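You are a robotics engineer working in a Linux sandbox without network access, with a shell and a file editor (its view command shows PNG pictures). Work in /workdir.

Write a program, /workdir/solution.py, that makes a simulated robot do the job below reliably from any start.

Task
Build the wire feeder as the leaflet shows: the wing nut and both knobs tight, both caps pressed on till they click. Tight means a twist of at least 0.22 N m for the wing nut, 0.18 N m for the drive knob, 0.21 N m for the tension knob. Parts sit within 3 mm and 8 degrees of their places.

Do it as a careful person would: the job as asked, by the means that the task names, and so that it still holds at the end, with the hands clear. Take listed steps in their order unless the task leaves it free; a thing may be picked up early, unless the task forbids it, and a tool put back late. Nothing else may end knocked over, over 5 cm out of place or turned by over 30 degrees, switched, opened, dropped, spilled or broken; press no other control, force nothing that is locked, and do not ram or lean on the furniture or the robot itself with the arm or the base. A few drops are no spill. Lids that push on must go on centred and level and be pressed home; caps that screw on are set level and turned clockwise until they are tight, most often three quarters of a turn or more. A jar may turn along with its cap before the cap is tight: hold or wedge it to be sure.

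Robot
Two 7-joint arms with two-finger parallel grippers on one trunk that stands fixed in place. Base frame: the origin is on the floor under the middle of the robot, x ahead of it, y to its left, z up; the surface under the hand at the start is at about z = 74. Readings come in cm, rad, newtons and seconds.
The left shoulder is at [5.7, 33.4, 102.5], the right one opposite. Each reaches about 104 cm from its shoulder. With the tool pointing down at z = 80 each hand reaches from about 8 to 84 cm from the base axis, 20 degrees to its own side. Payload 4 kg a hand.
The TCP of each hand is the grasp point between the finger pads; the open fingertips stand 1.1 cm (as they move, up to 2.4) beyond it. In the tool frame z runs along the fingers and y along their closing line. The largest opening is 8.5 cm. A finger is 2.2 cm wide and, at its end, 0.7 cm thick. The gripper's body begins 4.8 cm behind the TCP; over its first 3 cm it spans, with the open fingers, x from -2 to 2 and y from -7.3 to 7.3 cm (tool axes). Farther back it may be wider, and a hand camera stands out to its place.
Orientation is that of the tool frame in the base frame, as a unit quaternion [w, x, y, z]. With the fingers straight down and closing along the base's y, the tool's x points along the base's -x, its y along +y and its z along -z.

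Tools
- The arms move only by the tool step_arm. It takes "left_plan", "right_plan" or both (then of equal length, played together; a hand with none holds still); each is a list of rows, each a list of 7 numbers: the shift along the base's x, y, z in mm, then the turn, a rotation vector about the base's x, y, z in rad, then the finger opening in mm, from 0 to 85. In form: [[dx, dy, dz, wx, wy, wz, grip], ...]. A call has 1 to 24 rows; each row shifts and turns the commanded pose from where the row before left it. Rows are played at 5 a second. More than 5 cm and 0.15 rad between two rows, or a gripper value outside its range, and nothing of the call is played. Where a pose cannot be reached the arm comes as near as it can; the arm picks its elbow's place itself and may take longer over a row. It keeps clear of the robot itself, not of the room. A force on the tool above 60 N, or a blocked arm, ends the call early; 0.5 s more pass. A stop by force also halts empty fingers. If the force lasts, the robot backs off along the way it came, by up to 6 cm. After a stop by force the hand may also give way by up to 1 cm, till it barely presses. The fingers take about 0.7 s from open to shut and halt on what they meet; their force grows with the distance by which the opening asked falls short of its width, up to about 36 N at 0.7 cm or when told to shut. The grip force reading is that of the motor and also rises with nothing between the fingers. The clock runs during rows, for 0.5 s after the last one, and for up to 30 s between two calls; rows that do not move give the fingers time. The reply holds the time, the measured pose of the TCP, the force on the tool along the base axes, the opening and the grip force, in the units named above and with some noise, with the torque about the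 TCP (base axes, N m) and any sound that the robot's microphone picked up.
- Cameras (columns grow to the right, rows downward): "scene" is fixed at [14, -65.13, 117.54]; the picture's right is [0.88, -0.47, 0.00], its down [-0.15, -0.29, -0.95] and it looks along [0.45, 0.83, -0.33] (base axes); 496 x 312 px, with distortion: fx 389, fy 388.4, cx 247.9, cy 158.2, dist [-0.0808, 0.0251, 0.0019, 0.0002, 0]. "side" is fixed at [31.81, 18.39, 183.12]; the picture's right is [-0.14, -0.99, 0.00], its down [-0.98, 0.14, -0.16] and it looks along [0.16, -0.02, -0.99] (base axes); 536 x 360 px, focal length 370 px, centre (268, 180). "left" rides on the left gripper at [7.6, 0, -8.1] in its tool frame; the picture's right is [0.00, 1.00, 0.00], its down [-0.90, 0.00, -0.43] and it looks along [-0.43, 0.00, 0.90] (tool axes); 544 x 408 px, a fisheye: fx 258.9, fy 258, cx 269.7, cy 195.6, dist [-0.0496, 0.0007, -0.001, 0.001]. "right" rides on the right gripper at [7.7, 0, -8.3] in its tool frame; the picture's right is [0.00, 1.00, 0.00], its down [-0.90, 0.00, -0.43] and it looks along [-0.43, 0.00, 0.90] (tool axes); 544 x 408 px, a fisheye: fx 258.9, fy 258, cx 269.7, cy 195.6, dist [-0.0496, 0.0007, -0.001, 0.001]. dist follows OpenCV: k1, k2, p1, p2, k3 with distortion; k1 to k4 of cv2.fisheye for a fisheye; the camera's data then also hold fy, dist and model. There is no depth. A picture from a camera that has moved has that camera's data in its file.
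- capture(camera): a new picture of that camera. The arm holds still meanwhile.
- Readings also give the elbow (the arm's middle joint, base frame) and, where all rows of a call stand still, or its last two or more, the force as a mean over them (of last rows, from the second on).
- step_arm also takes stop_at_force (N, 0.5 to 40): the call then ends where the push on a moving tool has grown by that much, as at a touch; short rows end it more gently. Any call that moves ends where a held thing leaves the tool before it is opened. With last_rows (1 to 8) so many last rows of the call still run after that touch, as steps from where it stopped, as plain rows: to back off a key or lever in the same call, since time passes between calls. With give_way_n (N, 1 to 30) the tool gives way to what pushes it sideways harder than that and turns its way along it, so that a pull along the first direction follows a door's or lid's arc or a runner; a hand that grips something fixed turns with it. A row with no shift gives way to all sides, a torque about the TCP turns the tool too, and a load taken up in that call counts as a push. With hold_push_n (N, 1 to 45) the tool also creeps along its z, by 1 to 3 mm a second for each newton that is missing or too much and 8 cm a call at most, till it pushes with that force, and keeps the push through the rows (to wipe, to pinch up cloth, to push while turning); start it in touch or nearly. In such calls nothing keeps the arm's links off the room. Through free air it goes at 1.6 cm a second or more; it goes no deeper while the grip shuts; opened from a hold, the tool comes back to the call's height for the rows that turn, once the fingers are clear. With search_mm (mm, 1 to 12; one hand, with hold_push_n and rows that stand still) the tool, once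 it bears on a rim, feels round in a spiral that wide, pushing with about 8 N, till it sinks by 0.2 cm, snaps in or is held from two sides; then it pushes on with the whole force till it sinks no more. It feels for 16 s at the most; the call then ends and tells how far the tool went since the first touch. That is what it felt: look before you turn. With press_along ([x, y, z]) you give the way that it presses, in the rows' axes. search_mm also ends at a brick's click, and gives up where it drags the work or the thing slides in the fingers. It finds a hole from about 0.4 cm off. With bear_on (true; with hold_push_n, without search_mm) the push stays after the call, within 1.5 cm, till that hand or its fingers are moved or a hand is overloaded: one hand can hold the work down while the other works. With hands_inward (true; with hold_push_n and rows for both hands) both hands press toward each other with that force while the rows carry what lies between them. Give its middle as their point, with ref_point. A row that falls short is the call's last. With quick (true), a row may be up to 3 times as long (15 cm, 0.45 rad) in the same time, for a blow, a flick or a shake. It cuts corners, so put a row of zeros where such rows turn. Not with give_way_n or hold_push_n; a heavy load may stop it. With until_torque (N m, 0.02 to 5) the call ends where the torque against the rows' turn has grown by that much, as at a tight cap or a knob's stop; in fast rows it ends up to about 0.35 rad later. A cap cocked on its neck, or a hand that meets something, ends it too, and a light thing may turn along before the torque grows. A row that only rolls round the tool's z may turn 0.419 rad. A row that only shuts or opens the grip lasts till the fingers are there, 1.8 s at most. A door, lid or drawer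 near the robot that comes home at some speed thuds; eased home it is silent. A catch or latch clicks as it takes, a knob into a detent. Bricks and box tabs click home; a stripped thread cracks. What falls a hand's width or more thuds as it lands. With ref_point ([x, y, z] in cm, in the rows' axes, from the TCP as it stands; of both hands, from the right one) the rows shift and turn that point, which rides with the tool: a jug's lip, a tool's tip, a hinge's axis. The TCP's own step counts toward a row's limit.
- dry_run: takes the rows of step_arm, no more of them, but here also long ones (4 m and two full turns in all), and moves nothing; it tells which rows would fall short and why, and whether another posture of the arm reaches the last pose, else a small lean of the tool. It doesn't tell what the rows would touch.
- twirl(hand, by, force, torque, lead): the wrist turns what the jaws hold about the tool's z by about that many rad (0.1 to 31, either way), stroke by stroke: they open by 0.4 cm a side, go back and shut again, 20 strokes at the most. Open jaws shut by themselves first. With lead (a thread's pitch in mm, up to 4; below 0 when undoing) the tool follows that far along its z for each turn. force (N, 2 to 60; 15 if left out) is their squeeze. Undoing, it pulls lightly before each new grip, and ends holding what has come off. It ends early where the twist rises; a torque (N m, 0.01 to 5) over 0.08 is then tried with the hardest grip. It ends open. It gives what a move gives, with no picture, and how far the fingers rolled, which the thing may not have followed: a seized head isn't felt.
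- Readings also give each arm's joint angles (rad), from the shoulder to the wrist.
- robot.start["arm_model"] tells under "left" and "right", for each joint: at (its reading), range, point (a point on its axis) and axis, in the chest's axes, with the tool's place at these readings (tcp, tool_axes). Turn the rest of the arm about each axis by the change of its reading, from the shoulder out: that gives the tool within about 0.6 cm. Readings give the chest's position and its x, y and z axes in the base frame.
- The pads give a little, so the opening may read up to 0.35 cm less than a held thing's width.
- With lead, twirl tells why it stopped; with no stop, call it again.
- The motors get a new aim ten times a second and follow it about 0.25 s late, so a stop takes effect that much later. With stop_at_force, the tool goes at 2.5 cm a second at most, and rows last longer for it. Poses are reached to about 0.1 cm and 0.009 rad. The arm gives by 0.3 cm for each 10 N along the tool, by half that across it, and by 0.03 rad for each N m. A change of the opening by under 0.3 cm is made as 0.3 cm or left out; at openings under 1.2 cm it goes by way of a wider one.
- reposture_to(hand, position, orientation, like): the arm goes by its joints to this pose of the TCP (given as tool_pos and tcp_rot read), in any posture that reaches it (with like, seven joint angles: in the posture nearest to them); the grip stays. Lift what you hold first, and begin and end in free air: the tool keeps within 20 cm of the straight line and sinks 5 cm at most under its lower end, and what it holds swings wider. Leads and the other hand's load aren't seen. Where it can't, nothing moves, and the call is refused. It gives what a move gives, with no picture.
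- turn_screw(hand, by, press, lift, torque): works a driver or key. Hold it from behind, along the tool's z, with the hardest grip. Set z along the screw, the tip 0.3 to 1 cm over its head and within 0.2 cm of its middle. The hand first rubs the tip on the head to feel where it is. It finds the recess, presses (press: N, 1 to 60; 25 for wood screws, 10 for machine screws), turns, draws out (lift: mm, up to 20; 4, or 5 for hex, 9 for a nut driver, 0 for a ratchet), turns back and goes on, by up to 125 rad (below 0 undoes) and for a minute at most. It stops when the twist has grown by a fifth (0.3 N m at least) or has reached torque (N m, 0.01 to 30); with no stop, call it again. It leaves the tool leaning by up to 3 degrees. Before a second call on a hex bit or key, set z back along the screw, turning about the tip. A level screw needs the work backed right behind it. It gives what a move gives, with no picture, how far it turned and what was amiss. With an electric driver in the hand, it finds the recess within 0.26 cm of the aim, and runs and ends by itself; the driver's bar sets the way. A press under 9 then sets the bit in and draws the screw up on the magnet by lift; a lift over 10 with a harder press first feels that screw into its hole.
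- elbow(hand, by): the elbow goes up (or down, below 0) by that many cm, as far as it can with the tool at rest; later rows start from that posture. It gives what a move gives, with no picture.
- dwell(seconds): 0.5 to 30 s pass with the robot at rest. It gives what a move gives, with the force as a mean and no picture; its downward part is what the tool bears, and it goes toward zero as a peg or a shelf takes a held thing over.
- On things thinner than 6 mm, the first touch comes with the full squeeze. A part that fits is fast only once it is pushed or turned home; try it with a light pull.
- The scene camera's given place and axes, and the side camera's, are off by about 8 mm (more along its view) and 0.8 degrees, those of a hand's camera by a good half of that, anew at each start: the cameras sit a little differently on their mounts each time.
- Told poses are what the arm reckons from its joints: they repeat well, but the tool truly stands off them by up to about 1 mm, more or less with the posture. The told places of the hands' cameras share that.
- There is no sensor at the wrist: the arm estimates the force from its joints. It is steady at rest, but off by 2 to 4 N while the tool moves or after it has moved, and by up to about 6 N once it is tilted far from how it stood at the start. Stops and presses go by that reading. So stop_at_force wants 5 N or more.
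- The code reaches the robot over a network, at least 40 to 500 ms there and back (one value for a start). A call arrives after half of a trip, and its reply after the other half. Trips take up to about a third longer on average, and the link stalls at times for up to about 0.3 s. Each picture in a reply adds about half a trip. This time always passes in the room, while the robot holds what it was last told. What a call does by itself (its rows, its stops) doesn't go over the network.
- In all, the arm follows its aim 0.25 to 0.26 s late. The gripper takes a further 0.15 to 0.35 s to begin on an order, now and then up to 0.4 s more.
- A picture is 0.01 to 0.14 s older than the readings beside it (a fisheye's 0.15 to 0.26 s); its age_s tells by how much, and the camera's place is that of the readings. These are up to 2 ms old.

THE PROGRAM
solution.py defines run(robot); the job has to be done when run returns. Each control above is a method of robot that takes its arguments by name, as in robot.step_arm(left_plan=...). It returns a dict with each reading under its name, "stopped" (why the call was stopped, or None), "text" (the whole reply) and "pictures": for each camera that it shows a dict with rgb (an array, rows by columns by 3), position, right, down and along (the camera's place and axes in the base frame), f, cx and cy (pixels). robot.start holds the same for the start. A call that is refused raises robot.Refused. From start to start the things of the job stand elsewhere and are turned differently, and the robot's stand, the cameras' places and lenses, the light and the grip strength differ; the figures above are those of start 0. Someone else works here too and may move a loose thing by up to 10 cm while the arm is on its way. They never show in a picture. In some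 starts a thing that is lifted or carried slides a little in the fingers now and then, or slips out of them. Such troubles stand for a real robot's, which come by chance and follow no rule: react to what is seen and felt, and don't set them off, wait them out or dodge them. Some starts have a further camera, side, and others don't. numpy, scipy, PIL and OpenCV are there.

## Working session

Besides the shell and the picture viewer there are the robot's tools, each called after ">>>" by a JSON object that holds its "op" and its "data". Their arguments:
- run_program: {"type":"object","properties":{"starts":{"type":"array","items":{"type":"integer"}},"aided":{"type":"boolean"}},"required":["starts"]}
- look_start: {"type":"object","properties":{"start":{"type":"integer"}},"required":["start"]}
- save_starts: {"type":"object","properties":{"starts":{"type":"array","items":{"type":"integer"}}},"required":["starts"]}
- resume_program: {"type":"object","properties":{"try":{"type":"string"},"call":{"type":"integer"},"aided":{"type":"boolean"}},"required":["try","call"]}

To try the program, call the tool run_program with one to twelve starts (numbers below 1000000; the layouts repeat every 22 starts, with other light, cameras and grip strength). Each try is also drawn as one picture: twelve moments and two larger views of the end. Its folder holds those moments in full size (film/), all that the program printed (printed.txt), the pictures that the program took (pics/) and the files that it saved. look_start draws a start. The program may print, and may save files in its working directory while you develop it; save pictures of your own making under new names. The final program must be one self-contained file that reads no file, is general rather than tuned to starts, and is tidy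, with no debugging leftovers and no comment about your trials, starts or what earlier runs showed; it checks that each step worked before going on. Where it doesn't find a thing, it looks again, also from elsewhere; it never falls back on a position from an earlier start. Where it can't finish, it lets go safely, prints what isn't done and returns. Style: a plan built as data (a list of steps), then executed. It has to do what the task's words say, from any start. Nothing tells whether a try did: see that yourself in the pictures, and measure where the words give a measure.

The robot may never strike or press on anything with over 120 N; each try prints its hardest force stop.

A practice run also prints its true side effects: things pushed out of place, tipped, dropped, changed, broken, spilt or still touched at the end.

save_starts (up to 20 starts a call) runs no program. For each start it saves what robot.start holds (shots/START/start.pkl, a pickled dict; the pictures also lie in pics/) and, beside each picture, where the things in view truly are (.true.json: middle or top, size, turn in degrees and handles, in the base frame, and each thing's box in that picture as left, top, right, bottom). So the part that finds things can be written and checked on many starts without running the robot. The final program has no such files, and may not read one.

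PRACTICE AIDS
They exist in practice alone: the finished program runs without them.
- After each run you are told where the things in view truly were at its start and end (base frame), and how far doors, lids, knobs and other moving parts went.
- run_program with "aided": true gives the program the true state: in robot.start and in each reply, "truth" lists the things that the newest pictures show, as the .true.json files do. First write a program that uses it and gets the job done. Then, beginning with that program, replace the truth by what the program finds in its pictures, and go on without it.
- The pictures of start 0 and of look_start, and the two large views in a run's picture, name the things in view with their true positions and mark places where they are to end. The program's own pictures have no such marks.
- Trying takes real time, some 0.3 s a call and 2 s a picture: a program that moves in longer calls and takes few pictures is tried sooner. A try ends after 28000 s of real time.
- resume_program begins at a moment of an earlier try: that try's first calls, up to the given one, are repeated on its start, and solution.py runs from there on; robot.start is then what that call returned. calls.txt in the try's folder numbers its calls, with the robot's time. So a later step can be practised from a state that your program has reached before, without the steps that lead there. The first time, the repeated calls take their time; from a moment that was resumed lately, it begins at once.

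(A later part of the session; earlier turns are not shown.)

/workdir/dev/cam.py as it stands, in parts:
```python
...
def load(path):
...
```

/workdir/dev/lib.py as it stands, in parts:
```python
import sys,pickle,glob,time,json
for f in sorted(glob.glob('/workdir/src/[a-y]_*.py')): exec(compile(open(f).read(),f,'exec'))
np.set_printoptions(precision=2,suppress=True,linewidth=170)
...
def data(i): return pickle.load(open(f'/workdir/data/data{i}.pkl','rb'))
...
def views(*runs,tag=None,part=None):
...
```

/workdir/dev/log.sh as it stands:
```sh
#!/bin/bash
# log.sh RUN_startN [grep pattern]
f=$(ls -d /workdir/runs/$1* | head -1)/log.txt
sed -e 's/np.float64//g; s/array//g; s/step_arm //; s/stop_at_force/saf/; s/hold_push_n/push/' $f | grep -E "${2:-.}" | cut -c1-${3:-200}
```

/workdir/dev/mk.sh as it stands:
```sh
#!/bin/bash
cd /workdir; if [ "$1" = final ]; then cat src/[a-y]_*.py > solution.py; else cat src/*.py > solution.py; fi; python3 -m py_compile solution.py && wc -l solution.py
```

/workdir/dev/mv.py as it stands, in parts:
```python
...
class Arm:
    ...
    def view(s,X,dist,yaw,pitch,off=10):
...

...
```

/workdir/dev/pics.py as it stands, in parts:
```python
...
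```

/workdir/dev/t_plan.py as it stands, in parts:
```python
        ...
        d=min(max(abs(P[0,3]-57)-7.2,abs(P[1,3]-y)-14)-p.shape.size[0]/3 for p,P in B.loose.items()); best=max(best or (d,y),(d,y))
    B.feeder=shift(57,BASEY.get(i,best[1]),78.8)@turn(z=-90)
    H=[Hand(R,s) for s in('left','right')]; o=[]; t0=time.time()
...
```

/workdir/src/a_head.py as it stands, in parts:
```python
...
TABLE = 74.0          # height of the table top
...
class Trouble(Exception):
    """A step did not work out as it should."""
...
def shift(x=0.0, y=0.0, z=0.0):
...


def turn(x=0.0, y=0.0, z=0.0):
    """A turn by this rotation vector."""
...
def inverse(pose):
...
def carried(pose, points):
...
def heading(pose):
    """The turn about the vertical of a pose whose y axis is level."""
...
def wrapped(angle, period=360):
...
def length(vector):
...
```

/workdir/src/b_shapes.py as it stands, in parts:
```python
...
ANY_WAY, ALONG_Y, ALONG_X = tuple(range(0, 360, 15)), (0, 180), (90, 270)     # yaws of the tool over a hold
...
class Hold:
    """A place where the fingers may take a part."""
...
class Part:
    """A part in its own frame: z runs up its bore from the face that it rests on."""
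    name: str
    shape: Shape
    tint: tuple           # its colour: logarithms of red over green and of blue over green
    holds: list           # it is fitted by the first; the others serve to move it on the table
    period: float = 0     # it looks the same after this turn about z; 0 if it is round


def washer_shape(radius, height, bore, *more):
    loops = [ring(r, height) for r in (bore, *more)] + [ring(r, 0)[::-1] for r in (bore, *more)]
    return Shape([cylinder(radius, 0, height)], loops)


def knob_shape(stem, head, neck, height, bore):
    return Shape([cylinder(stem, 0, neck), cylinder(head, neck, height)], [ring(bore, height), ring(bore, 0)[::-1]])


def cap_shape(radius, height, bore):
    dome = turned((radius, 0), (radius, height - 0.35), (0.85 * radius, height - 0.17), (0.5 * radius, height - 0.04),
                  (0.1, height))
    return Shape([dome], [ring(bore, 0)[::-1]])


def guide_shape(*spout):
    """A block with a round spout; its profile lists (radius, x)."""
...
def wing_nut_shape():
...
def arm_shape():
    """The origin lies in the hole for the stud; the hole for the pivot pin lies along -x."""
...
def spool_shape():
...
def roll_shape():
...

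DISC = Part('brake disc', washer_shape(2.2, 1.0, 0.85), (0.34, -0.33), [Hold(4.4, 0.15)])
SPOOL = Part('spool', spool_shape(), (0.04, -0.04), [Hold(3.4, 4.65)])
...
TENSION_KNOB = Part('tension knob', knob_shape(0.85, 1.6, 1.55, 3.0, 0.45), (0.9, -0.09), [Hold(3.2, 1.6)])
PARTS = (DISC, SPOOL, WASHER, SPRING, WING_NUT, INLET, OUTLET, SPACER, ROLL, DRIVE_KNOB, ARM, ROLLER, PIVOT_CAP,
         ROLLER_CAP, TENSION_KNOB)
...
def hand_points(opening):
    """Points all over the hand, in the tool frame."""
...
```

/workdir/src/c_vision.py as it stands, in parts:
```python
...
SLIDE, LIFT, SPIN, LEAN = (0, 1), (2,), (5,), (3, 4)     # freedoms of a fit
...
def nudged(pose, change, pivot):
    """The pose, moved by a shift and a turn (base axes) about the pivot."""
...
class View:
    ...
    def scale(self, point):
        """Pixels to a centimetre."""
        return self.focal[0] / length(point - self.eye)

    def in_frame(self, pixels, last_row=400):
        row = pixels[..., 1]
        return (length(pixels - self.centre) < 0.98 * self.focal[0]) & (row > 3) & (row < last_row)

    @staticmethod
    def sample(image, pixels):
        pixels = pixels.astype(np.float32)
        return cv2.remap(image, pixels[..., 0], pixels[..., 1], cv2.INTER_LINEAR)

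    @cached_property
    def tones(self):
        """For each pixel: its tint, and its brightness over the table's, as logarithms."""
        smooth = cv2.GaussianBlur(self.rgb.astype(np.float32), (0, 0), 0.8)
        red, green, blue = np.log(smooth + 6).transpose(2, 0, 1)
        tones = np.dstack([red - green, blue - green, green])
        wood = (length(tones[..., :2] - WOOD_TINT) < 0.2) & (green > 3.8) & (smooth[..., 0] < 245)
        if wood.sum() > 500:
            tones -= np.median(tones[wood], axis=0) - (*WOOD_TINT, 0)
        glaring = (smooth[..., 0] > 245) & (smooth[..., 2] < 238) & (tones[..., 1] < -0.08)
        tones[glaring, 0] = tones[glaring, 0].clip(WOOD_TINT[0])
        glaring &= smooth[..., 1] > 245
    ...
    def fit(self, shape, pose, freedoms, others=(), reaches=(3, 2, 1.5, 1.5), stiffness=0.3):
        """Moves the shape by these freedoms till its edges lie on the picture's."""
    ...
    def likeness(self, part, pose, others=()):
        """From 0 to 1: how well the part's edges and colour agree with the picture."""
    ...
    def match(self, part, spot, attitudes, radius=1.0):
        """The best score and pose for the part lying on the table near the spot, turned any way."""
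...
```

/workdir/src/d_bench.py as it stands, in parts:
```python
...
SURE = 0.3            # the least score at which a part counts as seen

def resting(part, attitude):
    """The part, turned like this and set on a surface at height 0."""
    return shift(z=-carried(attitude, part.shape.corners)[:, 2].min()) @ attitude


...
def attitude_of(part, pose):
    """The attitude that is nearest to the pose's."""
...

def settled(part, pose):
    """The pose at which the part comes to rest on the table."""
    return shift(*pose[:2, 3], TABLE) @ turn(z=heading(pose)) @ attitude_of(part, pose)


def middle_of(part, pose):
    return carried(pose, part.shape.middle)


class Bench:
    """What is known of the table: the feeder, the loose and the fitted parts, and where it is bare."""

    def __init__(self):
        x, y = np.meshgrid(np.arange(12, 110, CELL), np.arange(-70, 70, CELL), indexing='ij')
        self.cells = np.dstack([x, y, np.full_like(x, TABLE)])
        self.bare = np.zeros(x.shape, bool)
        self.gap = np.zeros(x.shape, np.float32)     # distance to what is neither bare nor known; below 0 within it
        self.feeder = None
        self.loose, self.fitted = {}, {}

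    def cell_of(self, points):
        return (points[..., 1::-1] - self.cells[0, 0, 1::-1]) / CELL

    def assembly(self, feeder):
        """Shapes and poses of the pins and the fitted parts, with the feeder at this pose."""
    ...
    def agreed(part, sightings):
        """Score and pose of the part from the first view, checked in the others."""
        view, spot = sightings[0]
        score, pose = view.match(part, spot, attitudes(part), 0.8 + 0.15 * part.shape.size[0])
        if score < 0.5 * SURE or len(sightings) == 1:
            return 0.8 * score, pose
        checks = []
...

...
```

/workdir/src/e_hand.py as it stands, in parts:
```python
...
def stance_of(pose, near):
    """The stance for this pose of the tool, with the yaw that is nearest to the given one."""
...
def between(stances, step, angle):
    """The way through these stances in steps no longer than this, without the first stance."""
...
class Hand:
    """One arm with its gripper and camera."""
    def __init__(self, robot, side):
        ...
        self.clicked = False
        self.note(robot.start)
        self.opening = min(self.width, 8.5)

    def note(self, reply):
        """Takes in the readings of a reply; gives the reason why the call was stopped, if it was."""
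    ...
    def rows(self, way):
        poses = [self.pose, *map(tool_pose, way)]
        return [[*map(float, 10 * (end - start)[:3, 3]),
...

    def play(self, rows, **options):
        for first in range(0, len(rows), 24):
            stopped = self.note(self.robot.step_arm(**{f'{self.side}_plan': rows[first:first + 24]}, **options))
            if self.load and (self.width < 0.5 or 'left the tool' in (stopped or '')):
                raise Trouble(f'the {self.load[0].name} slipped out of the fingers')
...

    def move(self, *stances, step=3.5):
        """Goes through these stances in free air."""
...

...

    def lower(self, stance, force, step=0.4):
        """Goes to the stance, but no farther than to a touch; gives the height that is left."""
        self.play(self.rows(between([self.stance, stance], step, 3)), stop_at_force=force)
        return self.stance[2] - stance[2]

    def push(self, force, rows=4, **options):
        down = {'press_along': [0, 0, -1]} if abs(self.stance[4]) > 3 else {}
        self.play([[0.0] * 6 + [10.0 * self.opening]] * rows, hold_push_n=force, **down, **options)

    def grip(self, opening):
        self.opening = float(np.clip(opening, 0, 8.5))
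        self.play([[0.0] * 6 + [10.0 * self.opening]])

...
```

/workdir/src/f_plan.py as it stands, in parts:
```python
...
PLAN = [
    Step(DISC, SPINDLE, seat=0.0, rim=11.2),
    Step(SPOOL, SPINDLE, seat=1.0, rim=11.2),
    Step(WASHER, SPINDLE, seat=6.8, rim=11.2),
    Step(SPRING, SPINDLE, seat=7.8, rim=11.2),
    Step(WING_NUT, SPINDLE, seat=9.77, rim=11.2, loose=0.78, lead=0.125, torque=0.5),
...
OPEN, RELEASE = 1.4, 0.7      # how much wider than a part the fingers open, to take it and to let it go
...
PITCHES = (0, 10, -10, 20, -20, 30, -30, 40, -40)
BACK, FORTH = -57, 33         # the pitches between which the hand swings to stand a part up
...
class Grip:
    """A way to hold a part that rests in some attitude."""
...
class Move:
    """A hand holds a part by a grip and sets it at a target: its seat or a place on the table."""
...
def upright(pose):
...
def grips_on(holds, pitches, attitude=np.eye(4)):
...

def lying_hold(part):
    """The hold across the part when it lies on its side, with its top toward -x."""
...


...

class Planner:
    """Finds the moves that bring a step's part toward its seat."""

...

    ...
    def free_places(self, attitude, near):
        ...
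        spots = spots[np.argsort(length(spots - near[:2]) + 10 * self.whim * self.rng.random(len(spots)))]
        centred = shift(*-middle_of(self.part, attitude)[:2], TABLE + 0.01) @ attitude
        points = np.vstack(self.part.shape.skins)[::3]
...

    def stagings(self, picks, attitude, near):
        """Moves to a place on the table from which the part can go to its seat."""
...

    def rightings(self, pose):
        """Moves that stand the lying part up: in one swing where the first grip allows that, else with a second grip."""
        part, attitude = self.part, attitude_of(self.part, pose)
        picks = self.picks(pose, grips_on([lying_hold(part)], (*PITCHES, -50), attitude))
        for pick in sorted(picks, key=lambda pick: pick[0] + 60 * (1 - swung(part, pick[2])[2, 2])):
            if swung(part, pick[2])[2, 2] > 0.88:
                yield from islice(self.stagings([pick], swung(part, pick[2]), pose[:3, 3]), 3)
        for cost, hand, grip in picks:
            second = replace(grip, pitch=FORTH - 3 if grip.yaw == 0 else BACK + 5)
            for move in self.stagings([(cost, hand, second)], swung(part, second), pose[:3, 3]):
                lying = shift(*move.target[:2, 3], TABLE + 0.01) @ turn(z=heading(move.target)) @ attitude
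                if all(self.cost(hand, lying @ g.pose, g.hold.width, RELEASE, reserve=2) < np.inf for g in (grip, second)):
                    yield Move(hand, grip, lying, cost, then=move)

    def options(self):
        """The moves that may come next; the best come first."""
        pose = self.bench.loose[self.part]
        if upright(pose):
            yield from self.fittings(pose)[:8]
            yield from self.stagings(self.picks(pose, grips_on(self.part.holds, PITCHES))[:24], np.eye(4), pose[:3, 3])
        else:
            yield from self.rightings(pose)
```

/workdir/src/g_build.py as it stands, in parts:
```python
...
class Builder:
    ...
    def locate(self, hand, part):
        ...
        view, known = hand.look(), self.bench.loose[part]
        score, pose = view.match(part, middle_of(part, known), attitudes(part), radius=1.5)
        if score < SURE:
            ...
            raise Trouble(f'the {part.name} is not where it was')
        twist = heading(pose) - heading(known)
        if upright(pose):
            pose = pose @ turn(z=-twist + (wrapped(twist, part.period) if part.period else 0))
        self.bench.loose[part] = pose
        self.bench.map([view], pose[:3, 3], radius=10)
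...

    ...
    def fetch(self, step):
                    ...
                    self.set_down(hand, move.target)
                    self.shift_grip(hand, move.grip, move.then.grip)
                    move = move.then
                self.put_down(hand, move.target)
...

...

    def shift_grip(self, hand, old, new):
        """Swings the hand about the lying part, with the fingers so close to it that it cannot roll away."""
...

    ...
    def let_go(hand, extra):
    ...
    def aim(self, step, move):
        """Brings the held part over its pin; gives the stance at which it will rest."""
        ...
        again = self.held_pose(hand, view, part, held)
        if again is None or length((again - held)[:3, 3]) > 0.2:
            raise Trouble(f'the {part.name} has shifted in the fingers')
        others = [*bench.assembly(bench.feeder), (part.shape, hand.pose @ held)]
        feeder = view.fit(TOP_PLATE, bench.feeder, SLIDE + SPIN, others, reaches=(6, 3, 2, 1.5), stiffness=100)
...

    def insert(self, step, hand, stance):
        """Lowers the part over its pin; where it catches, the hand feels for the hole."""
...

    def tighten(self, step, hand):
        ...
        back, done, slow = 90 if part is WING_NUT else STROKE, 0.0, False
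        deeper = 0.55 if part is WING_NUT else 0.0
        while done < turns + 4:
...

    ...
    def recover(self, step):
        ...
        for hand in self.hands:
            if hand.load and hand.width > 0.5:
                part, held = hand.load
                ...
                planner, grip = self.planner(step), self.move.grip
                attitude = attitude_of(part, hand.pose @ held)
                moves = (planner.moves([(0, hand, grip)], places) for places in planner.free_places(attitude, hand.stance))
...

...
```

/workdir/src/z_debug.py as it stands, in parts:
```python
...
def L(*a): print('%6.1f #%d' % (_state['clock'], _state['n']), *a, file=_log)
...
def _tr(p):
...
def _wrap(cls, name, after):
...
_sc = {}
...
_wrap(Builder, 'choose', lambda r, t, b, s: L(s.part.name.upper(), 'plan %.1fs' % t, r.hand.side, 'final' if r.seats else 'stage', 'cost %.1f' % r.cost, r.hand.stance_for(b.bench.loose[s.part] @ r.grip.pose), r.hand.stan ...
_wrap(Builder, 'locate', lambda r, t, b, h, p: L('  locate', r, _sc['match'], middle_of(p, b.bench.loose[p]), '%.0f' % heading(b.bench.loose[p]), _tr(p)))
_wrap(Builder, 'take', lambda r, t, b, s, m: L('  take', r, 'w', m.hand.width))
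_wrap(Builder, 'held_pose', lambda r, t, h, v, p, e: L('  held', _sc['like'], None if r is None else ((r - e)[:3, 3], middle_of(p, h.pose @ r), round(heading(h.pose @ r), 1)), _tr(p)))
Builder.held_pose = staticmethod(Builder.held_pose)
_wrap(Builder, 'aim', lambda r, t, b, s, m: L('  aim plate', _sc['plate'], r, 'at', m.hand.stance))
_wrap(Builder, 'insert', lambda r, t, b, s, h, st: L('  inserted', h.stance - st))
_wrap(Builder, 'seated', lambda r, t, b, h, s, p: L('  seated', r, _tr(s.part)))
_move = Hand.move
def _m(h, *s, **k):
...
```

```bash
cd /workdir; dev/log.sh 021_start16 . 190 | grep -vE 'dry:|until_torq|roll -|take True|locate True' | sed -e 's/[()]//g' | awk '/BRAKE SPRING/,/END/ {print}' | head -40
```

```text
 284.3 #137 BRAKE SPRING plan 0.1s left final cost 5.1 [ 67.08  36.28  76.95 135.     0.  ] [ 66.99  16.57  89.48 149.98   0.  ] 
 295.3 #142      {'saf': 9} [67.06, 36.29, 76.83] F [0.8, 0.1, 1.4] Tz -0.05 w 3.15 
 297.7 #145   held 0.63 [ 0.1 , -0.11, -0.  ], [67.2 , 36.25, 75.  ], -0.0 TRUE [67.1, 36.2, 75.0] yaw -153.0 tilt 0
 305.2 #149   held 0.62 [-0.27,  0.02,  0.  ], [66.73, 16.63, 91.7 ], 15.4 TRUE [66.9, 16.5, 91.9] yaw -138.0 tilt 0
 305.2 #149 aim RAISED Trouble'the brake spring has shifted in the fingers'
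 315.9 #154      {'saf': 6} [54.4, 17.97, 76.6] F [-0.2, 0.8, 1.8] Tz 0.02 w 1.73 
 318.9 #157 BRAKE SPRING plan 0.1s left final cost 4.8 [ 54.5   18.    76.95 105.     0.  ] [ 66.99  16.57  89.48 104.98   0.  ] 
 326.8 #162      {'saf': 9} [54.3, 18.05, 76.88] F [-0.5, 0.9, 2.0] Tz -0.02 w 3.12 
 331.3 #167   held 0.57 [ 0.06, -0.11,  0.  ], [54.49, 17.97, 75.  ], -30.0 TRUE [54.5, 18.0, 75.0] yaw 177.0 tilt 0
 337.9 #171   held 0.55 [-0.11,  0.07, -0.  ], [66.9 , 16.7 , 91.66], -30.0 TRUE [66.9, 16.6, 91.6] yaw 177.0 tilt 0
 340.6 #173   aim plate [ 0.    0.    0.   -0.01] [ 66.91  16.61  89.58 105.24  -0.36] at [ 66.94  16.59  93.39 105.27  -0.3 ]
 344.5 #174      {'saf': 6} [66.94, 16.65, 89.63] F [-0.4, 0.6, 2.7] Tz 0.17 w 1.73 STOP
 344.5 #174   inserted [ 0.03  0.04  0.05 -0.04 -0.07]
 347.7 #177    zscan 0.67 0.6
 347.7 #177   seated False TRUE [66.9, 16.6, 87.6] yaw 177.0 tilt 0
 347.7 #178 WING NUT plan 0.7s left stage cost 2.2 [ 86.92  18.81  76.69 142.9  -30.  ] [ 57.57  30.35  76.7  165.   -30.  ] [ 55.23  30.97  76.31 165.   -57.  ]
 360.8 #183      {'saf': 9} [86.98, 18.81, 76.54] F [-0.7, -1.7, 2.2] Tz 0.4 w 5.0 
 372.8 #189      {} [57.63, 30.25, 84.26] F [-1.6, -1.1, 0.8] Tz 0.2 w 0.0 STOP stopped in row 24 left hand: the held thing left the tool; the commanded pose is now the measured one
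 372.8 #189   MOVE FAILED [ 57.62  30.3   84.2  165.09 -29.88] at [ 57.63  30.25  84.26 165.19 -26.55]
 442.5 #220 survey 9.8s [66.98  9.07 78.73] -90.01978182562912 missing []
 442.5 #220 choose RAISED Trouble'no way to take the wing nut was found'
 442.5 #220 choose RAISED Trouble'no way to take the wing nut was found'
 442.5 #220 choose RAISED Trouble'no way to take the wing nut was found'
 442.5 #220 choose RAISED Trouble'no way to take the wing nut was found'
 442.5 #220 choose RAISED Trouble'no way to take the wing nut was found'
 459.0 #222 END cpu 27
```

```bash
cd /workdir; grep -E "#(18[3-9]|190) " runs/021_start16/all.txt | cut -c1-210; echo; grep -E "#(51[0-7]|58[5-9]|59[0-7]) " runs/021_start0/all.txt | cut -c1-210; python3 dev/pics.py 021_start0 584 600 3; python3 - <<'E'
exec(open('/workdir/dev/lib.py').read())
for d in views('021_start16'):
    if d['n']>178 and 'wing nut' in d['T']: print(d['n'],d['T']['wing nut'])
E
```

```text
 360.8 #183 step_arm {'stop_at_force': 9} [ -0.3  -0.6 -60.5   0.   -0.   -0. ] 13 [86.98, 18.81, 76.54] F [-0.7, -1.7, 2.2] T [0.26, -0.04, 0.4] w 5.0 0.1
 361.9 #184 step_arm {} [-0.1 -0.6  1.5 -0.   0.  -0. ] 1 [86.97, 18.88, 76.69] F [-1.6, -0.8, 0.7] T [0.26, -0.16, 0.19] w 5.04 0.0
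 362.9 #185 step_arm {} [-0.   -1.3   0.    0.   -0.    0.01] 1 [86.94, 18.63, 76.77] F [-0.3, 0.3, 0.5] T [-0.13, -0.12, 0.23] w 5.04 0.0
 363.9 #186 step_arm {} [ 0.3  1.2 -0.8  0.   0.  -0. ] 1 [86.95, 18.74, 76.62] F [-0.7, -0.9, 0.3] T [-0.02, -0.12, 0.29] w 5.0 0.1
 365.5 #187 step_arm {} [0. 0. 0. 0. 0. 0.] 1 [87.0, 18.69, 76.67] F [-0.3, -0.5, 1.3] T [-0.04, -0.08, 0.33] w 3.59 38.1
 367.3 #188 step_arm {} [ 0.    0.   75.24  0.   -0.    0.  ] 4 [86.99, 18.72, 84.14] F [-0.1, -0.6, -0.6] T [-0.06, -0.15, 0.38] w 3.59 37.7
 372.8 #189 step_arm {} [-293.71  115.81    0.57    0.17   -0.08    0.36] 24 [57.63, 30.25, 84.26] F [-1.6, -1.1, 0.8] T [0.03, -0.17, 0.2] w 0.0 30.6 stopped in row 24 (left hand): the held thing left the tool
 374.8 #190 step_arm {} [0. 0. 0. 0. 0. 0.] 1 [57.63, 30.25, 84.23] F [-1.3, -0.7, 1.0] T [-0.11, -0.12, 0.15] w 8.51 0.0

 888.7 #510 step_arm {'stop_at_force': 9} [ -0.23  -0.91 -58.47   0.     0.     0.  ] 12 [71.98, 16.26, 76.61] F [-0.6, 1.6, 1.5] T [-0.32, 0.04, 0.01] w 3.61 0.0
 889.5 #511 step_arm {} [-0.33  0.19 -0.27  0.    0.    0.  ] 1 [71.96, 16.24, 76.54] F [0.7, 0.9, 1.1] T [-0.22, 0.14, 0.04] w 3.61 0.0
 890.3 #512 step_arm {} [-0.13  0.39  0.43 -0.   -0.    0.  ] 1 [71.91, 16.32, 76.61] F [1.1, 1.2, 2.2] T [-0.19, 0.21, 0.01] w 3.61 0.1
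 891.1 #513 step_arm {} [ 0.37 -0.41 -0.27  0.   -0.   -0.01] 1 [72.01, 16.25, 76.66] F [0.5, 0.4, 1.4] T [-0.1, 0.07, 0.02] w 3.61 0.1
 892.4 #514 step_arm {} [0. 0. 0. 0. 0. 0.] 1 [71.99, 16.27, 76.61] F [1.3, 1.4, 1.3] T [-0.22, 0.18, -0.03] w 2.2 35.7
 894.0 #516 step_arm {} [ 0.    0.   75.16  0.   -0.    0.  ] 4 [71.93, 16.22, 83.24] F [-0.5, 0.9, -0.8] T [-0.11, 0.01, 0.0] w 0.0 28.8 stopped in row 4 (left hand): the held thing left the tool; the commande
 895.6 #517 step_arm {} [0. 0. 0. 0. 0. 0.] 1 [71.92, 16.24, 83.25] F [-0.4, 1.0, -0.4] T [-0.12, 0.02, -0.01] w 8.51 0.1
1029.7 #585 step_arm {} [ 0.    0.   94.24 -0.   -0.   -0.  ] 5 [53.97, -11.02, 86.03] F [-1.6, 0.5, -4.2] T [-0.05, -0.2, 0.05] w 2.2 35.3
1032.9 #586 step_arm {} [ 79.34 141.27  28.43  -0.    -0.     0.54] 12 [61.91, 3.15, 88.73] F [-1.4, -0.7, -2.0] T [0.02, -0.21, -0.04] w 2.2 36.1
1034.1 #587 step_arm {} [ -0.06  -0.43 -42.66   0.     0.01   0.  ] 3 [61.89, 3.05, 84.51] F [-1.7, 0.5, -1.0] T [-0.22, -0.16, 0.12] w 2.2 36.2
1035.2 #589 step_arm {} [ 0.54  0.77 -3.46 -0.   -0.   -0.  ] 1 [61.99, 3.21, 84.18] F [-2.5, -1.7, -2.1] T [0.23, -0.44, 0.11] w 2.2 35.5
1036.0 #590 step_arm {} [-0.46 -0.83 -0.16 -0.   -0.   -0.  ] 1 [61.96, 3.09, 84.22] F [-2.3, 0.6, -2.6] T [-0.08, -0.28, 0.0] w 2.2 35.6
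1036.8 #591 step_arm {} [-0.16  0.37 -0.56 -0.   -0.   -0.  ] 1 [61.86, 3.15, 84.11] F [-1.4, 2.9, -3.1] T [-0.51, -0.25, 0.01] w 2.2 35.9
1038.3 #592 step_arm {'stop_at_force': 6} [  0.84  -0.23 -29.96  -0.    -0.     0.01] 10 [61.87, 3.2, 83.55] F [-1.6, 0.6, -2.4] T [-0.17, -0.26, 0.02] w 2.2 36.3
1057.3 #593 step_arm {'hold_push_n': 8, 'search_mm': 4} [0. 0. 0. 0. 0. 0.] 2 [61.74, 3.17, 81.3] F [-4.3, -1.9, 8.3] T [-0.54, -0.24, 0.22] w 2.2 35.8 the right tool went since the first touch: [-0.14, 0.03, -
1058.1 #594 step_arm {'stop_at_force': 6} [ 0.    0.   -1.86  0.    0.    0.01] 1 [61.75, 3.18, 81.3] F [-5.4, -3.0, 10.7] T [-0.52, -0.26, 0.18] w 2.2 36.3
1060.2 #595 step_arm {} [0. 0. 0. 0. 0. 0.] 1 [61.76, 3.15, 81.3] F [-1.3, 1.1, -1.4] T [-0.29, -0.31, 0.0] w 2.88 0.1
1062.0 #596 step_arm {} [ 0.    0.   50.64  0.    0.   -0.  ] 6 [61.52, 3.33, 85.54] F [-0.9, 0.3, -2.8] T [0.0, -0.17, -0.06] w 2.88 0.0
1063.7 #597 step_arm {} [0. 0. 0. 0. 0. 0.] 1 [36.03, 42.08, 102.11] F [-0.9, 1.0, 2.8] T [-0.19, -0.04, 0.01] w 8.47 0.0
181 {'name': 'wing nut', 'centre': [87.2, 18.5, 74.8], 'size': [3.6, 1.7, 2.1], 'yaw': 54.0, 'tilt': 90, 'foot_top_z': [74.0, 75.7]}
193 {'name': 'wing nut', 'centre': [51.2, 25.3, 74.7], 'size': [3.6, 1.7, 2.1], 'yaw': 140.0, 'tilt': 123, 'foot_top_z': [73.5, 76.0]}
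195 {'name': 'wing nut', 'centre': [51.2, 25.3, 74.7], 'size': [3.6, 1.7, 2.1], 'yaw': 140.0, 'tilt': 123, 'foot_top_z': [73.5, 76.0]}
197 {'name': 'wing nut', 'centre': [51.2, 25.3, 74.7], 'size': [3.6, 1.7, 2.1], 'yaw': 140.0, 'tilt': 123, 'foot_top_z': [73.5, 76.0]}
199 {'name': 'wing nut', 'centre': [51.2, 25.3, 74.7], 'size': [3.6, 1.7, 2.1], 'yaw': 140.0, 'tilt': 123, 'foot_top_z': [73.5, 76.0]}
202 {'name': 'wing nut', 'centre': [51.2, 25.3, 74.7], 'size': [3.6, 1.7, 2.1], 'yaw': 140.0, 'tilt': 123, 'foot_top_z': [73.5, 76.0]}
204 {'name': 'wing nut', 'centre': [51.2, 25.3, 74.7], 'size': [3.6, 1.7, 2.1], 'yaw': 140.0, 'tilt': 123, 'foot_top_z': [73.5, 76.0]}
209 {'name': 'wing nut', 'centre': [51.2, 25.3, 74.7], 'size': [3.6, 1.7, 2.1], 'yaw': 140.0, 'tilt': 123, 'foot_top_z': [73.5, 76.0]}
211 {'name': 'wing nut', 'centre': [51.2, 25.3, 74.7], 'size': [3.6, 1.7, 2.1], 'yaw': 140.0, 'tilt': 123, 'foot_top_z': [73.5, 76.0]}
213 {'name': 'wing nut', 'centre': [51.2, 25.3, 74.7], 'size': [3.6, 1.7, 2.1], 'yaw': 140.0, 'tilt': 123, 'foot_top_z': [73.5, 76.0]}
215 {'name': 'wing nut', 'centre': [51.2, 25.3, 74.7], 'size': [3.6, 1.7, 2.1], 'yaw': 140.0, 'tilt': 123, 'foot_top_z': [73.5, 76.0]}
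218 {'name': 'wing nut', 'centre': [51.2, 25.3, 74.7], 'size': [3.6, 1.7, 2.1], 'yaw': 140.0, 'tilt': 123, 'foot_top_z': [73.5, 76.0]}
220 {'name': 'wing nut', 'centre': [51.2, 25.3, 74.7], 'size': [3.6, 1.7, 2.1], 'yaw': 140.0, 'tilt': 123, 'foot_top_z': [73.5, 76.0]}
```

View /workdir/pics/sheet.png

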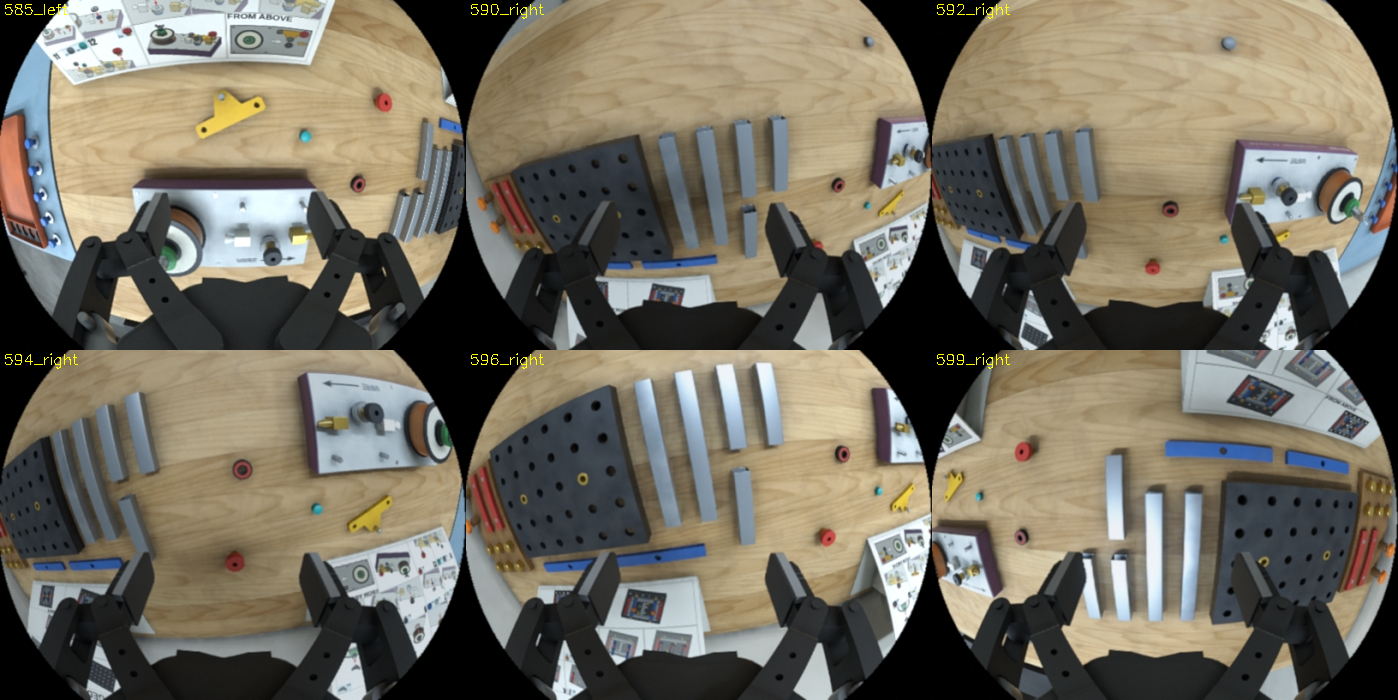

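```bash
cd /workdir; python3 - <<'E'
import re,numpy as np
np.set_printoptions(precision=2,suppress=True)
cmd=None;out=[]
for l in open('runs/021_start16/all.txt'):
    m=re.match(r'\s*(\S+) #(\d+) step_arm (\{.*?\}) \[(.*?)\] (\d+) (\[.*?\])',l)
    if not m: continue
    n=int(m[2]); d=np.array(m[4].split(),float)[:3]/10; p=np.array(eval(m[6]))
    if not 56<=n<=112: continue
    if cmd is None: cmd=p.copy(); continue
    cmd=cmd+d
    out.append('%d%s %s'%(n,'' if m[3]=='{}' else '*',(p-cmd)))
    if 'stopped' in l or 'push' in l or np.abs(p-cmd).max()>.2 and m[3]!='{}': cmd=p.copy(); out[-1]+='R'
print(' | '.join(out))
E
```

```text
58* [-0.05 -0.03 -0.05] | 59 [-0.   -0.02 -0.03] | 60 [-0.01  0.03 -0.01] | 61 [-0.05 -0.02 -0.05] | 62 [ 0.02 -0.01 -0.  ] | 64 [-0.01 -0.01 -0.06] | 65 [ 0.   -0.05 -0.13] | 66 [-0.07 -0.07 -0.07] | 68 [-0.01 -0.07  0.02] | 69 [ 0.03 -0.05  0.  ] | 70 [-0.03 -0.09 -0.02] | 71* [-0.02 -0.05 -0.15] | 72* [-0.03 -0.07  0.77]R | 73* [-0.05  0.08 -0.47]R | 74* [ 0.04 -0.05  0.34]R | 75 [-0.09  0.04 -0.31] | 76 [-0.02  0.02 -0.32] | 79 [-0.07  0.05 -0.33] | 80 [-0.09  0.06 -0.34] | 82 [-0.09  0.05 -0.36] | 83* [-0.16  0.02 -0.43]R | 84 [ 0.07 -0.08  0.09] | 85 [0.05 0.02 0.07] | 86 [0.14 0.01 0.06] | 87 [0.05 0.04 0.04] | 89 [-0.03 -0.02  0.06] | 90 [ 0.1  -0.08  0.02] | 91 [ 0.12 -0.01  0.09] | 93 [0.1  0.03 0.01] | 94 [ 0.07 -0.07  0.02] | 95 [ 0.09 -0.07  0.07] | 96* [ 0.14 -0.03  0.12] | 97* [ 0.14 -0.03  0.39]R | 98 [0.02 0.   0.02] | 99 [ 0.   -0.04 -0.16] | 102 [-0.03 -0.01 -0.18] | 103 [ 0.07 -0.13 -0.11] | 104 [ 0.08 -0.01 -0.01] | 106 [ 0.06 -0.   -0.01] | 107* [-0.   -0.06 -0.14] | 108 [ 0.02 -0.09 -0.17] | 109 [ 0.01 -0.05 -0.07] | 110 [ 0.01 -0.04 -0.12] | 111 [ 0.05 -0.05 -0.08] | 112 [ 0.02 -0.05 -0.16]
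```

```bash
cd /workdir; cat > dev/ed.py <<'E'
import re
def sub(f,a,b,n=1):
    f='/workdir/src/'+f+'.py'; s=open(f).read(); assert a in s,(f,a); open(f,'w').write(s.replace(a,b,n))
def span(f,a,b,new):
    f='/workdir/src/'+f+'.py'; s=open(f).read(); i=s.index(a); j=s.index(b,i+1) if b else len(s); open(f,'w').write(s[:i]+new+s[j:])
E
python3 - <<'E'
exec(open('/workdir/dev/ed.py').read())
sub('b_shapes','''    period: float = 0     # it looks the same after this turn about z; 0 if it is round
''','''    period: float = 0     # it looks the same after this turn about z; 0 if it is round
    tumbles: tuple = ()   # the other ways in which it can lie: its tilt, and its roll about its own z

    def resting(self, attitude):
        """The part, turned like this and set on a surface at height 0."""
        return shift(z=-carried(attitude, self.shape.corners)[:, 2].min()) @ attitude

    @cached_property
    def attitudes(self):
        """Upright comes first; in the others its top is tipped toward -x."""
        return [self.resting(turn(y=-tilt) @ turn(z=roll)) for tilt, roll in ((0, 0), *self.tumbles)]

    def attitude_near(self, pose):
        return max(self.attitudes, key=lambda attitude: attitude[2, :3] @ pose[2, :3])

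    def middle(self, pose):
        return carried(pose, self.shape.middle)
''')
span('b_shapes',"DISC = Part(","PARTS = (",'''ON_EDGE = ((90, 0),)
CAP_TUMBLES = ((90, 0), (180, 0))
KNOB_TUMBLES = ((66, 0), (90, 0), (180, 0))
GUIDE_TUMBLES = ((90, 90), (90, -90), (180, 0))
NUT_TUMBLES = ((90, 0), (90, 19), (90, -19), (123, 0), (180, 0))

DISC = Part('brake disc', washer_shape(2.2, 1.0, 0.85), (0.34, -0.33), [Hold(4.4, 0.15)], 0, ON_EDGE)
SPOOL = Part('spool', spool_shape(), (0.04, -0.04), [Hold(3.4, 4.65)])
WASHER = Part('spool washer', washer_shape(1.8, 1.0, 0.48), (-0.57, -0.43), [Hold(3.6, 0.15)], 0, ON_EDGE)
SPRING = Part('brake spring', washer_shape(0.86, 2.0, 0.67), (0.05, -0.08), [Hold(1.75, 0.5)], 0, ON_EDGE)
WING_NUT = Part('wing nut', wing_nut_shape(), (0.03, -0.06), [Hold(3.6, 0.6, ALONG_Y)], 180, NUT_TUMBLES)
INLET = Part('inlet guide', guide_shape((0.3, -1.1), (0.75, -2.5)), (0.02, -0.07),
             [Hold(1.6, 1.0, ALONG_Y), Hold(3.6, 0.6, ALONG_X, (-0.7, 0))], 360, (*GUIDE_TUMBLES, (90, 180)))
OUTLET = Part('outlet guide', guide_shape((0.5, 1.1), (0.5, 2.1), (0.25, 2.9)), (0.2, -0.7),
              [Hold(1.6, 1.0, ALONG_Y), Hold(4.0, 0.6, ALONG_X, (0.9, 0))], 360, (*GUIDE_TUMBLES, (90, 0)))
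SPACER = Part('shaft spacer', washer_shape(1.1, 1.0, 0.66), (-0.19, 0.34), [Hold(2.2, 0.15)], 0, ON_EDGE)
ROLL = Part('drive roll', roll_shape(), (0.0, 0.0), [Hold(3.0, 0.15)], 90, ON_EDGE)
DRIVE_KNOB = Part('drive knob', knob_shape(0.72, 1.3, 1.4, 2.8, 0.37), (0.0, 0.0), [Hold(2.6, 1.3)], 0, KNOB_TUMBLES)
ARM = Part('pressure arm', arm_shape(), (0.21, -1.0),
           [Hold(2.2, 0.15, ALONG_Y, (-0.5, 0)), Hold(2.2, 0.15, ALONG_Y, (-8.3, 0)),
            Hold(1.0, 1.3, at=(-4.5, -3.3))], 360)
ROLLER = Part('pressure roller', washer_shape(1.45, 1.2, 0.57, 1.19), (0.3, -0.08),
              [Hold(2.9, 0.15, asides=(0.7, -0.7))], 0, ON_EDGE)
PIVOT_CAP = Part('pivot cap', cap_shape(1.0, 1.55, 0.4), (-0.05, 0.05), [Hold(2.0, 0.15)], 0, CAP_TUMBLES)
ROLLER_CAP = Part('roller cap', cap_shape(0.85, 1.4, 0.5), (-0.74, 0.0), [Hold(1.7, 0.15)], 0, CAP_TUMBLES)
TENSION_KNOB = Part('tension knob', knob_shape(0.85, 1.6, 1.55, 3.0, 0.45), (0.9, -0.09), [Hold(3.2, 1.4)], 0, KNOB_TUMBLES)
''')
span('d_bench','def resting(','class Bench','''def settled(part, pose):
    """The pose at which the part comes to rest on the table."""
    attitude = part.attitude_near(pose)
    return shift(*pose[:2, 3], TABLE) @ turn(z=heading(pose @ inverse(attitude))) @ attitude


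''')
sub('d_bench','''        self.loose, self.fitted = {}, {}
''','''        self.loose, self.fitted = {}, {}
        self.fallen = {WING_NUT}                     # parts that need not stand upright

    def attitudes(self, part):
        return part.attitudes if part in self.fallen else part.attitudes[:1]
''')
sub('d_bench','''    @staticmethod
    def agreed(part, sightings):''','''    def agreed(self, part, sightings):''')
sub('d_bench','spot, attitudes(part), 0.8','spot, self.attitudes(part), 0.8')
span('f_plan','def lying_hold(','class Planner','''def tilt_of(attitude):
    return np.degrees(np.arccos(np.clip(attitude[2, 2], -1, 1)))


def hold_across(part, attitude):
    """The hold across the widest place of a part that is tipped over about y."""
    corners = carried(attitude, part.shape.corners)
    low, high = (corners[abs(corners[:, 1] - y) < 0.02].mean(0) for y in (corners[:, 1].min(), corners[:, 1].max()))
    x, y, z = (low + high) / 2
    return Hold(round(high[1] - low[1], 1), max(0.13, z - 0.8), ALONG_Y, (x, y))


def swing_of(grip):
    """How far the hand can tip the part up."""
    return min(tilt_of(grip.attitude), grip.pitch - BACK if grip.yaw == 0 else FORTH - grip.pitch)


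def swung(part, grip, angle):
    """The held part, tipped up by this angle and lowered till it or the fingers are about to touch."""
    attitude = part.resting(turn(y=angle) @ grip.attitude)
    lowest = carried(attitude @ grip.pose, hand_points(grip.hold.width))[:, 2].min()
    return shift(z=max(0, 0.12 - lowest)) @ attitude


''')
span('f_plan','    def rightings(','    def options(','''    def rightings(self, pose):
        """Moves that stand the part up: in one swing where the first grip allows that, else with a second grip."""
        part, lying = self.part, self.part.attitude_near(pose)
        tilt, pitches = tilt_of(lying), (*PITCHES, -50)
        attitudes = [turn(z=yaw) @ lying for yaw in (range(0, 360, 90 if part.period else 30) if tilt > 170 else (0,))]
        picks = self.picks(pose, [grip for a in attitudes for grip in grips_on([hold_across(part, a)], pitches, a)])
        for pick in picks:
            if tilt - swing_of(pick[2]) < 15:
                yield from islice(self.stagings([pick], swung(part, pick[2], swing_of(pick[2])), pose[:3, 3]), 3)
        for cost, hand, grip in picks:
            if tilt - swing_of(grip) > 90:
                continue
            halfway = swung(part, grip, tilt - 90)
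            level = part.resting(halfway)
            second = Grip(hold_across(part, level), grip.yaw, FORTH - 8 if grip.yaw == 0 else BACK + 7, 0, level)
            last = swung(part, second, swing_of(second))
            for move in islice(self.stagings([(cost, hand, second)], last, pose[:3, 3]), 30):
                place = move.target @ inverse(last)
                if all(self.cost(hand, place @ at @ g.pose, g.hold.width, RELEASE, reserve=2) < np.inf
                       for at, g in ((halfway, grip), (level, second))):
                    yield Move(hand, grip, place @ halfway, cost, then=move)

''')
sub('f_plan','middle_of(self.part, attitude)','self.part.middle(attitude)')
sub('g_build','middle_of(part, known), attitudes(part)','part.middle(known), self.bench.attitudes(part)')
sub('g_build','''        twist = heading(pose) - heading(known)
        if upright(pose):
            pose = pose @ turn(z=-twist + (wrapped(twist, part.period) if part.period else 0))
''','''        if abs(pose[2, 2]) > 0.99:
            turns = range(0, 360, part.period or 1)
            pose = min((pose @ turn(z=angle) for angle in turns), key=lambda turned: np.abs(turned - known).sum())
''')
span('g_build','    def shift_grip(','    @staticmethod\n    def let_go','''    def shift_grip(self, hand, grip):
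        """Swings the hand about the lying part, with the fingers so close to it that it cannot roll away."""
        part, held = hand.load
        pose = hand.pose @ held
        pose = shift(z=TABLE + grip.attitude[2, 3] - pose[2, 3]) @ pose
        self.let_go(hand, 0.3)
        hand.move(*(stance_of(pose @ replace(grip, pitch=pitch).pose, hand.stance[3])
                    for pitch in np.linspace(hand.stance[4], grip.pitch, 20)))
        hand.grip(0)
        hand.load = part, inverse(hand.pose) @ pose
        if abs(hand.width - grip.hold.width) > 0.4:
            raise Trouble(f'the {part.name} got away between the fingers')

''')
sub('g_build','self.shift_grip(hand, move.grip, move.then.grip)\n                    move = move.then','move = self.move = move.then\n                    self.shift_grip(hand, move.grip)')
sub('g_build','''        if again is None or length((again - held)[:3, 3]) > 0.2:
            raise Trouble(f'the {part.name} has shifted in the fingers')
''','''        if again is not None and length((again - held)[:3, 3]) > 0.22:
            held = inverse(hand.pose) @ view.fit(part.shape, hand.pose @ self.sunk(view, held, again), SLIDE)
            again = held if view.likeness(part, hand.pose @ held) > 0.5 * SURE and abs(held[2, 3] - again[2, 3]) < 0.9 else None
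        if again is None:
            raise Trouble(f'the {part.name} has shifted in the fingers')
        held = shift(*(again - held)[:3, 3] / 2) @ held
        hand.load = part, held
''')
sub('g_build','''    def insert(self''','''    @staticmethod
    def sunk(view, held, seen):
        """Where the part is if it has slid straight down: on the line of sight through the place where it seems to be."""
        sight = (view.tool @ seen)[:3, 3] - view.eye
        old = view.tool @ held
        farther = (old[:2, 3] - view.eye[:2]) @ sight[:2] / (sight[:2] @ sight[:2]) - 1
        return inverse(view.tool) @ shift(*sight * max(farther, 0)) @ view.tool @ seen

    def insert(self''')
sub('g_build','''            if hand.load and hand.width > 0.5:''','''            if hand.load:
                self.bench.fallen.add(hand.load[0])
            if hand.load and hand.width > 0.5:''')
sub('g_build','attitude = attitude_of(part, hand.pose @ held)','attitude = part.attitude_near(hand.pose @ held)')
sub('g_build','deeper = 0.55 if','deeper = 0.35 if')
# commanded pose
sub('e_hand','''        self.note(robot.start)
''','''        self.note(robot.start)
        self.aim = self.pose        # the pose that the arm has been told to take
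''')
sub('e_hand','poses = [self.pose, *map','poses = [self.aim, *map')
sub('e_hand','''            stopped = self.note(self.robot.step_arm(**{f'{self.side}_plan': rows[first:first + 24]}, **options))
''','''            batch = rows[first:first + 24]
            stopped = self.note(self.robot.step_arm(**{f'{self.side}_plan': batch}, **options))
            for row in batch:
                self.aim = nudged(self.aim, np.r_[np.divide(row[:3], 10), np.degrees(row[3:6])], self.aim[:3, 3])
            if stopped or 'hold_push_n' in options:
                self.aim = self.pose
''')
span('e_hand','    def move(','    def lower(','''    def off_aim(self):
        """The shift and the turn from the pose that the arm was told to take to the one that it has."""
        twist = Rotation.from_matrix(self.pose[:3, :3] @ self.aim[:3, :3].T)
        return np.r_[(self.pose - self.aim)[:3, 3], twist.as_rotvec(degrees=True)]

    def move(self, *stances, step=3.5):
        """Goes through these stances in free air."""
        stopped = self.play(self.rows(between([stance_of(self.aim, self.stance[3]), *stances], step, 7.5)))
        for wait in range(4):
            miss = self.off_aim()
            if stopped or (length(miss[:3]) < 0.2 + 0.15 * wait and length(miss[3:]) < 1 + 0.5 * wait):
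                break
            stopped = self.play(self.still(3))
        else:
            stopped, self.aim = True, self.pose
        if stopped:
            raise Trouble(f'the {self.side} hand did not get to its place')
        self.aim = nudged(self.aim, (0.7 if wait else 0.3) * miss, self.aim[:3, 3])

    def still(self, count=1):
        return [[0.0] * 6 + [10.0 * self.opening]] * count

    def settle(self, stance):
        """Goes to the stance as closely as the arm can."""
        for _ in range(3):
            self.move(stance, step=1.5)
            if length((self.stance - stance)[:3]) < 0.1 and abs(self.stance[3] - stance[3]) < 0.4:
                break

''')
sub('e_hand','between([self.stance, stance], step, 3)','between([stance_of(self.aim, self.stance[3]), stance], step, 3)')
sub('e_hand','self.play([[0.0] * 6 + [10.0 * self.opening]] * rows,','self.play(self.still(rows),')
sub('e_hand','self.play([[0.0] * 6 + [10.0 * self.opening]])','self.play(self.still())')
s=open('/workdir/src/z_debug.py').read()
s=s.replace("middle_of(p, b.bench.loose[p])","p.middle(b.bench.loose[p]), '%.0f' % tilt_of(b.bench.loose[p])").replace("middle_of(p, h.pose @ r)","p.middle(h.pose @ r)")
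s=s.replace("L('  aim plate', _sc['plate'], r, 'at', m.hand.stance))","L('  aim plate', _sc['plate'], r, 'at', m.hand.stance - r, 'part', s.part.middle(m.hand.pose @ m.hand.load[1])))")
s=s.replace("_move = Hand.move","_wrap(Builder, 'survey', lambda r, t, b, w: [L('   found', p.name, p in b.bench.loose and (p.middle(b.bench.loose[p]), round(tilt_of(b.bench.loose[p]))), _tr(p)) for p in w if p is not DISC])\n_move = Hand.move")
open('/workdir/src/z_debug.py','w').write(s)
s=open('/workdir/dev/lib.py').read()+"\ndef middle_of(p,P): return p.middle(P)\n"
open('/workdir/dev/lib.py','w').write(s)
E
sed -i 's/^BASEY=.*/BASEY={0:14,3:-6,6:4,10:-6,11:-1,13:-1,19:4,16:9}/; s/B.feeder=shift(57,BASEY/B.feeder=shift(67 if i==16 else 57,BASEY/' dev/t_plan.py
dev/mk.sh; python3 dev/t_plan.py
python3 - <<'E'
exec(open('/workdir/dev/lib.py').read())
class R: start=data(1)[0]['read']|{'text':'','stopped':None}
H=[Hand(R,s) for s in('left','right')]
for st in PLAN:
    o=[]
    for A in st.part.attitudes[1:]:
      for yaw in (20,200):
        B=Bench(); B.gap[:]=20; B.feeder=shift(57,9,78.8)@turn(z=-90); B.loose={st.part:shift(44,20,74)@turn(z=yaw)@A}; t=time.time()
        m=next(Planner(H,B,st,np.random.default_rng(0),0).options(),None)
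        o.append('%d:'%round(tilt_of(A))+('NONE' if m is None else '%d%s%s'%(m.grip.pitch,'f' if m.grip.yaw else '','~' if m.then else ''))+('(%.0fs)'%(time.time()-t) if time.time()-t>1 else ''))
    print(st.part.name,*o)
E
```

```text
1592 solution.py
0 2s l l l l l20l rr l l r r l r l l-10l r-10r
1 2s l l l l l-50fl l r r l l r-10r l l-10l r r
2 2s l l l l r20l r r r r r r-20r l-10l l-10l r l
3 3s l l l l-10l r-50fr r r r r r-10r r-30r r r r-10r r-10r
4 1s l l l l-10l l20l l r l r l l r l l l
5 1s l l l l l20l l r r r l l r r r r-10r
6 2s l l l l l-50fl l r r-10r r-10r l l-10l r r r r
7 1s l l l l l-20~l r r r r r r r r r l
8 2s l l l l lf~l l r l r r r-10r r r-10r r r-10r
9 4s l l l l FAIL:wing nut r-10r r-10r r r r r-10r r r l-10l r
10 2s l l l l l20l r r r r r rr r r r-10r r
11 2s l l l l r~r r r r r l-10l r r r r r
12 2s l l l l l-20~l r r r r-10r r l-10r r r l r
13 4s l l r l l20l r r r-10r r l r r r r-10r l-20r
14 10s l l l r l20l r-10r r r-20r r r l-10r r r r r-20r
15 4s l l l rl l~l l r l r r r-10l r r-10r r r
16 191s l l l-20l l l-30~l l-30l r r r l FAIL:pressure arm FAIL:pressure roller FAIL:pivot cap FAIL:roller cap FAIL:tension knob
17 2s l l l l l20l r r r r r r-10r(9) r r l-10l r-10r
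18 3s l l l l-10l r-50fl l r r r-10r l rr(9) r r r r
19 3s l l l l-10l r20l r r r r r-20r ll r r r r-10r
brake disc 90:20 90:20
spool
spool washer 90:20 90:20
brake spring 90:20 90:20
wing nut 90:20 90:0~ 90:20 90:0~ 90:20 90:0~ 123:0~ 123:0~ 180:40~ 180:40~
inlet guide 90:20 90:0~ 90:20 90:0~ 180:40~ 180:40~ 90:20 90:20
outlet guide 90:20 90:0~ 90:20 90:0~ 180:40~ 180:40~ 90:20 90:20
shaft spacer 90:20 90:20
drive roll 90:20 90:20
drive knob 66:0 66:0 90:20 90:0~ 180:40~ 180:40~
pressure arm
pressure roller 90:20 90:20
pivot cap 90:20 90:20 180:40~ 180:40~
roller cap 90:20 90:20 180:40~ 180:40~
tension knob 66:0 66:0 90:20 90:-10~ 180:40~ 180:40~
```

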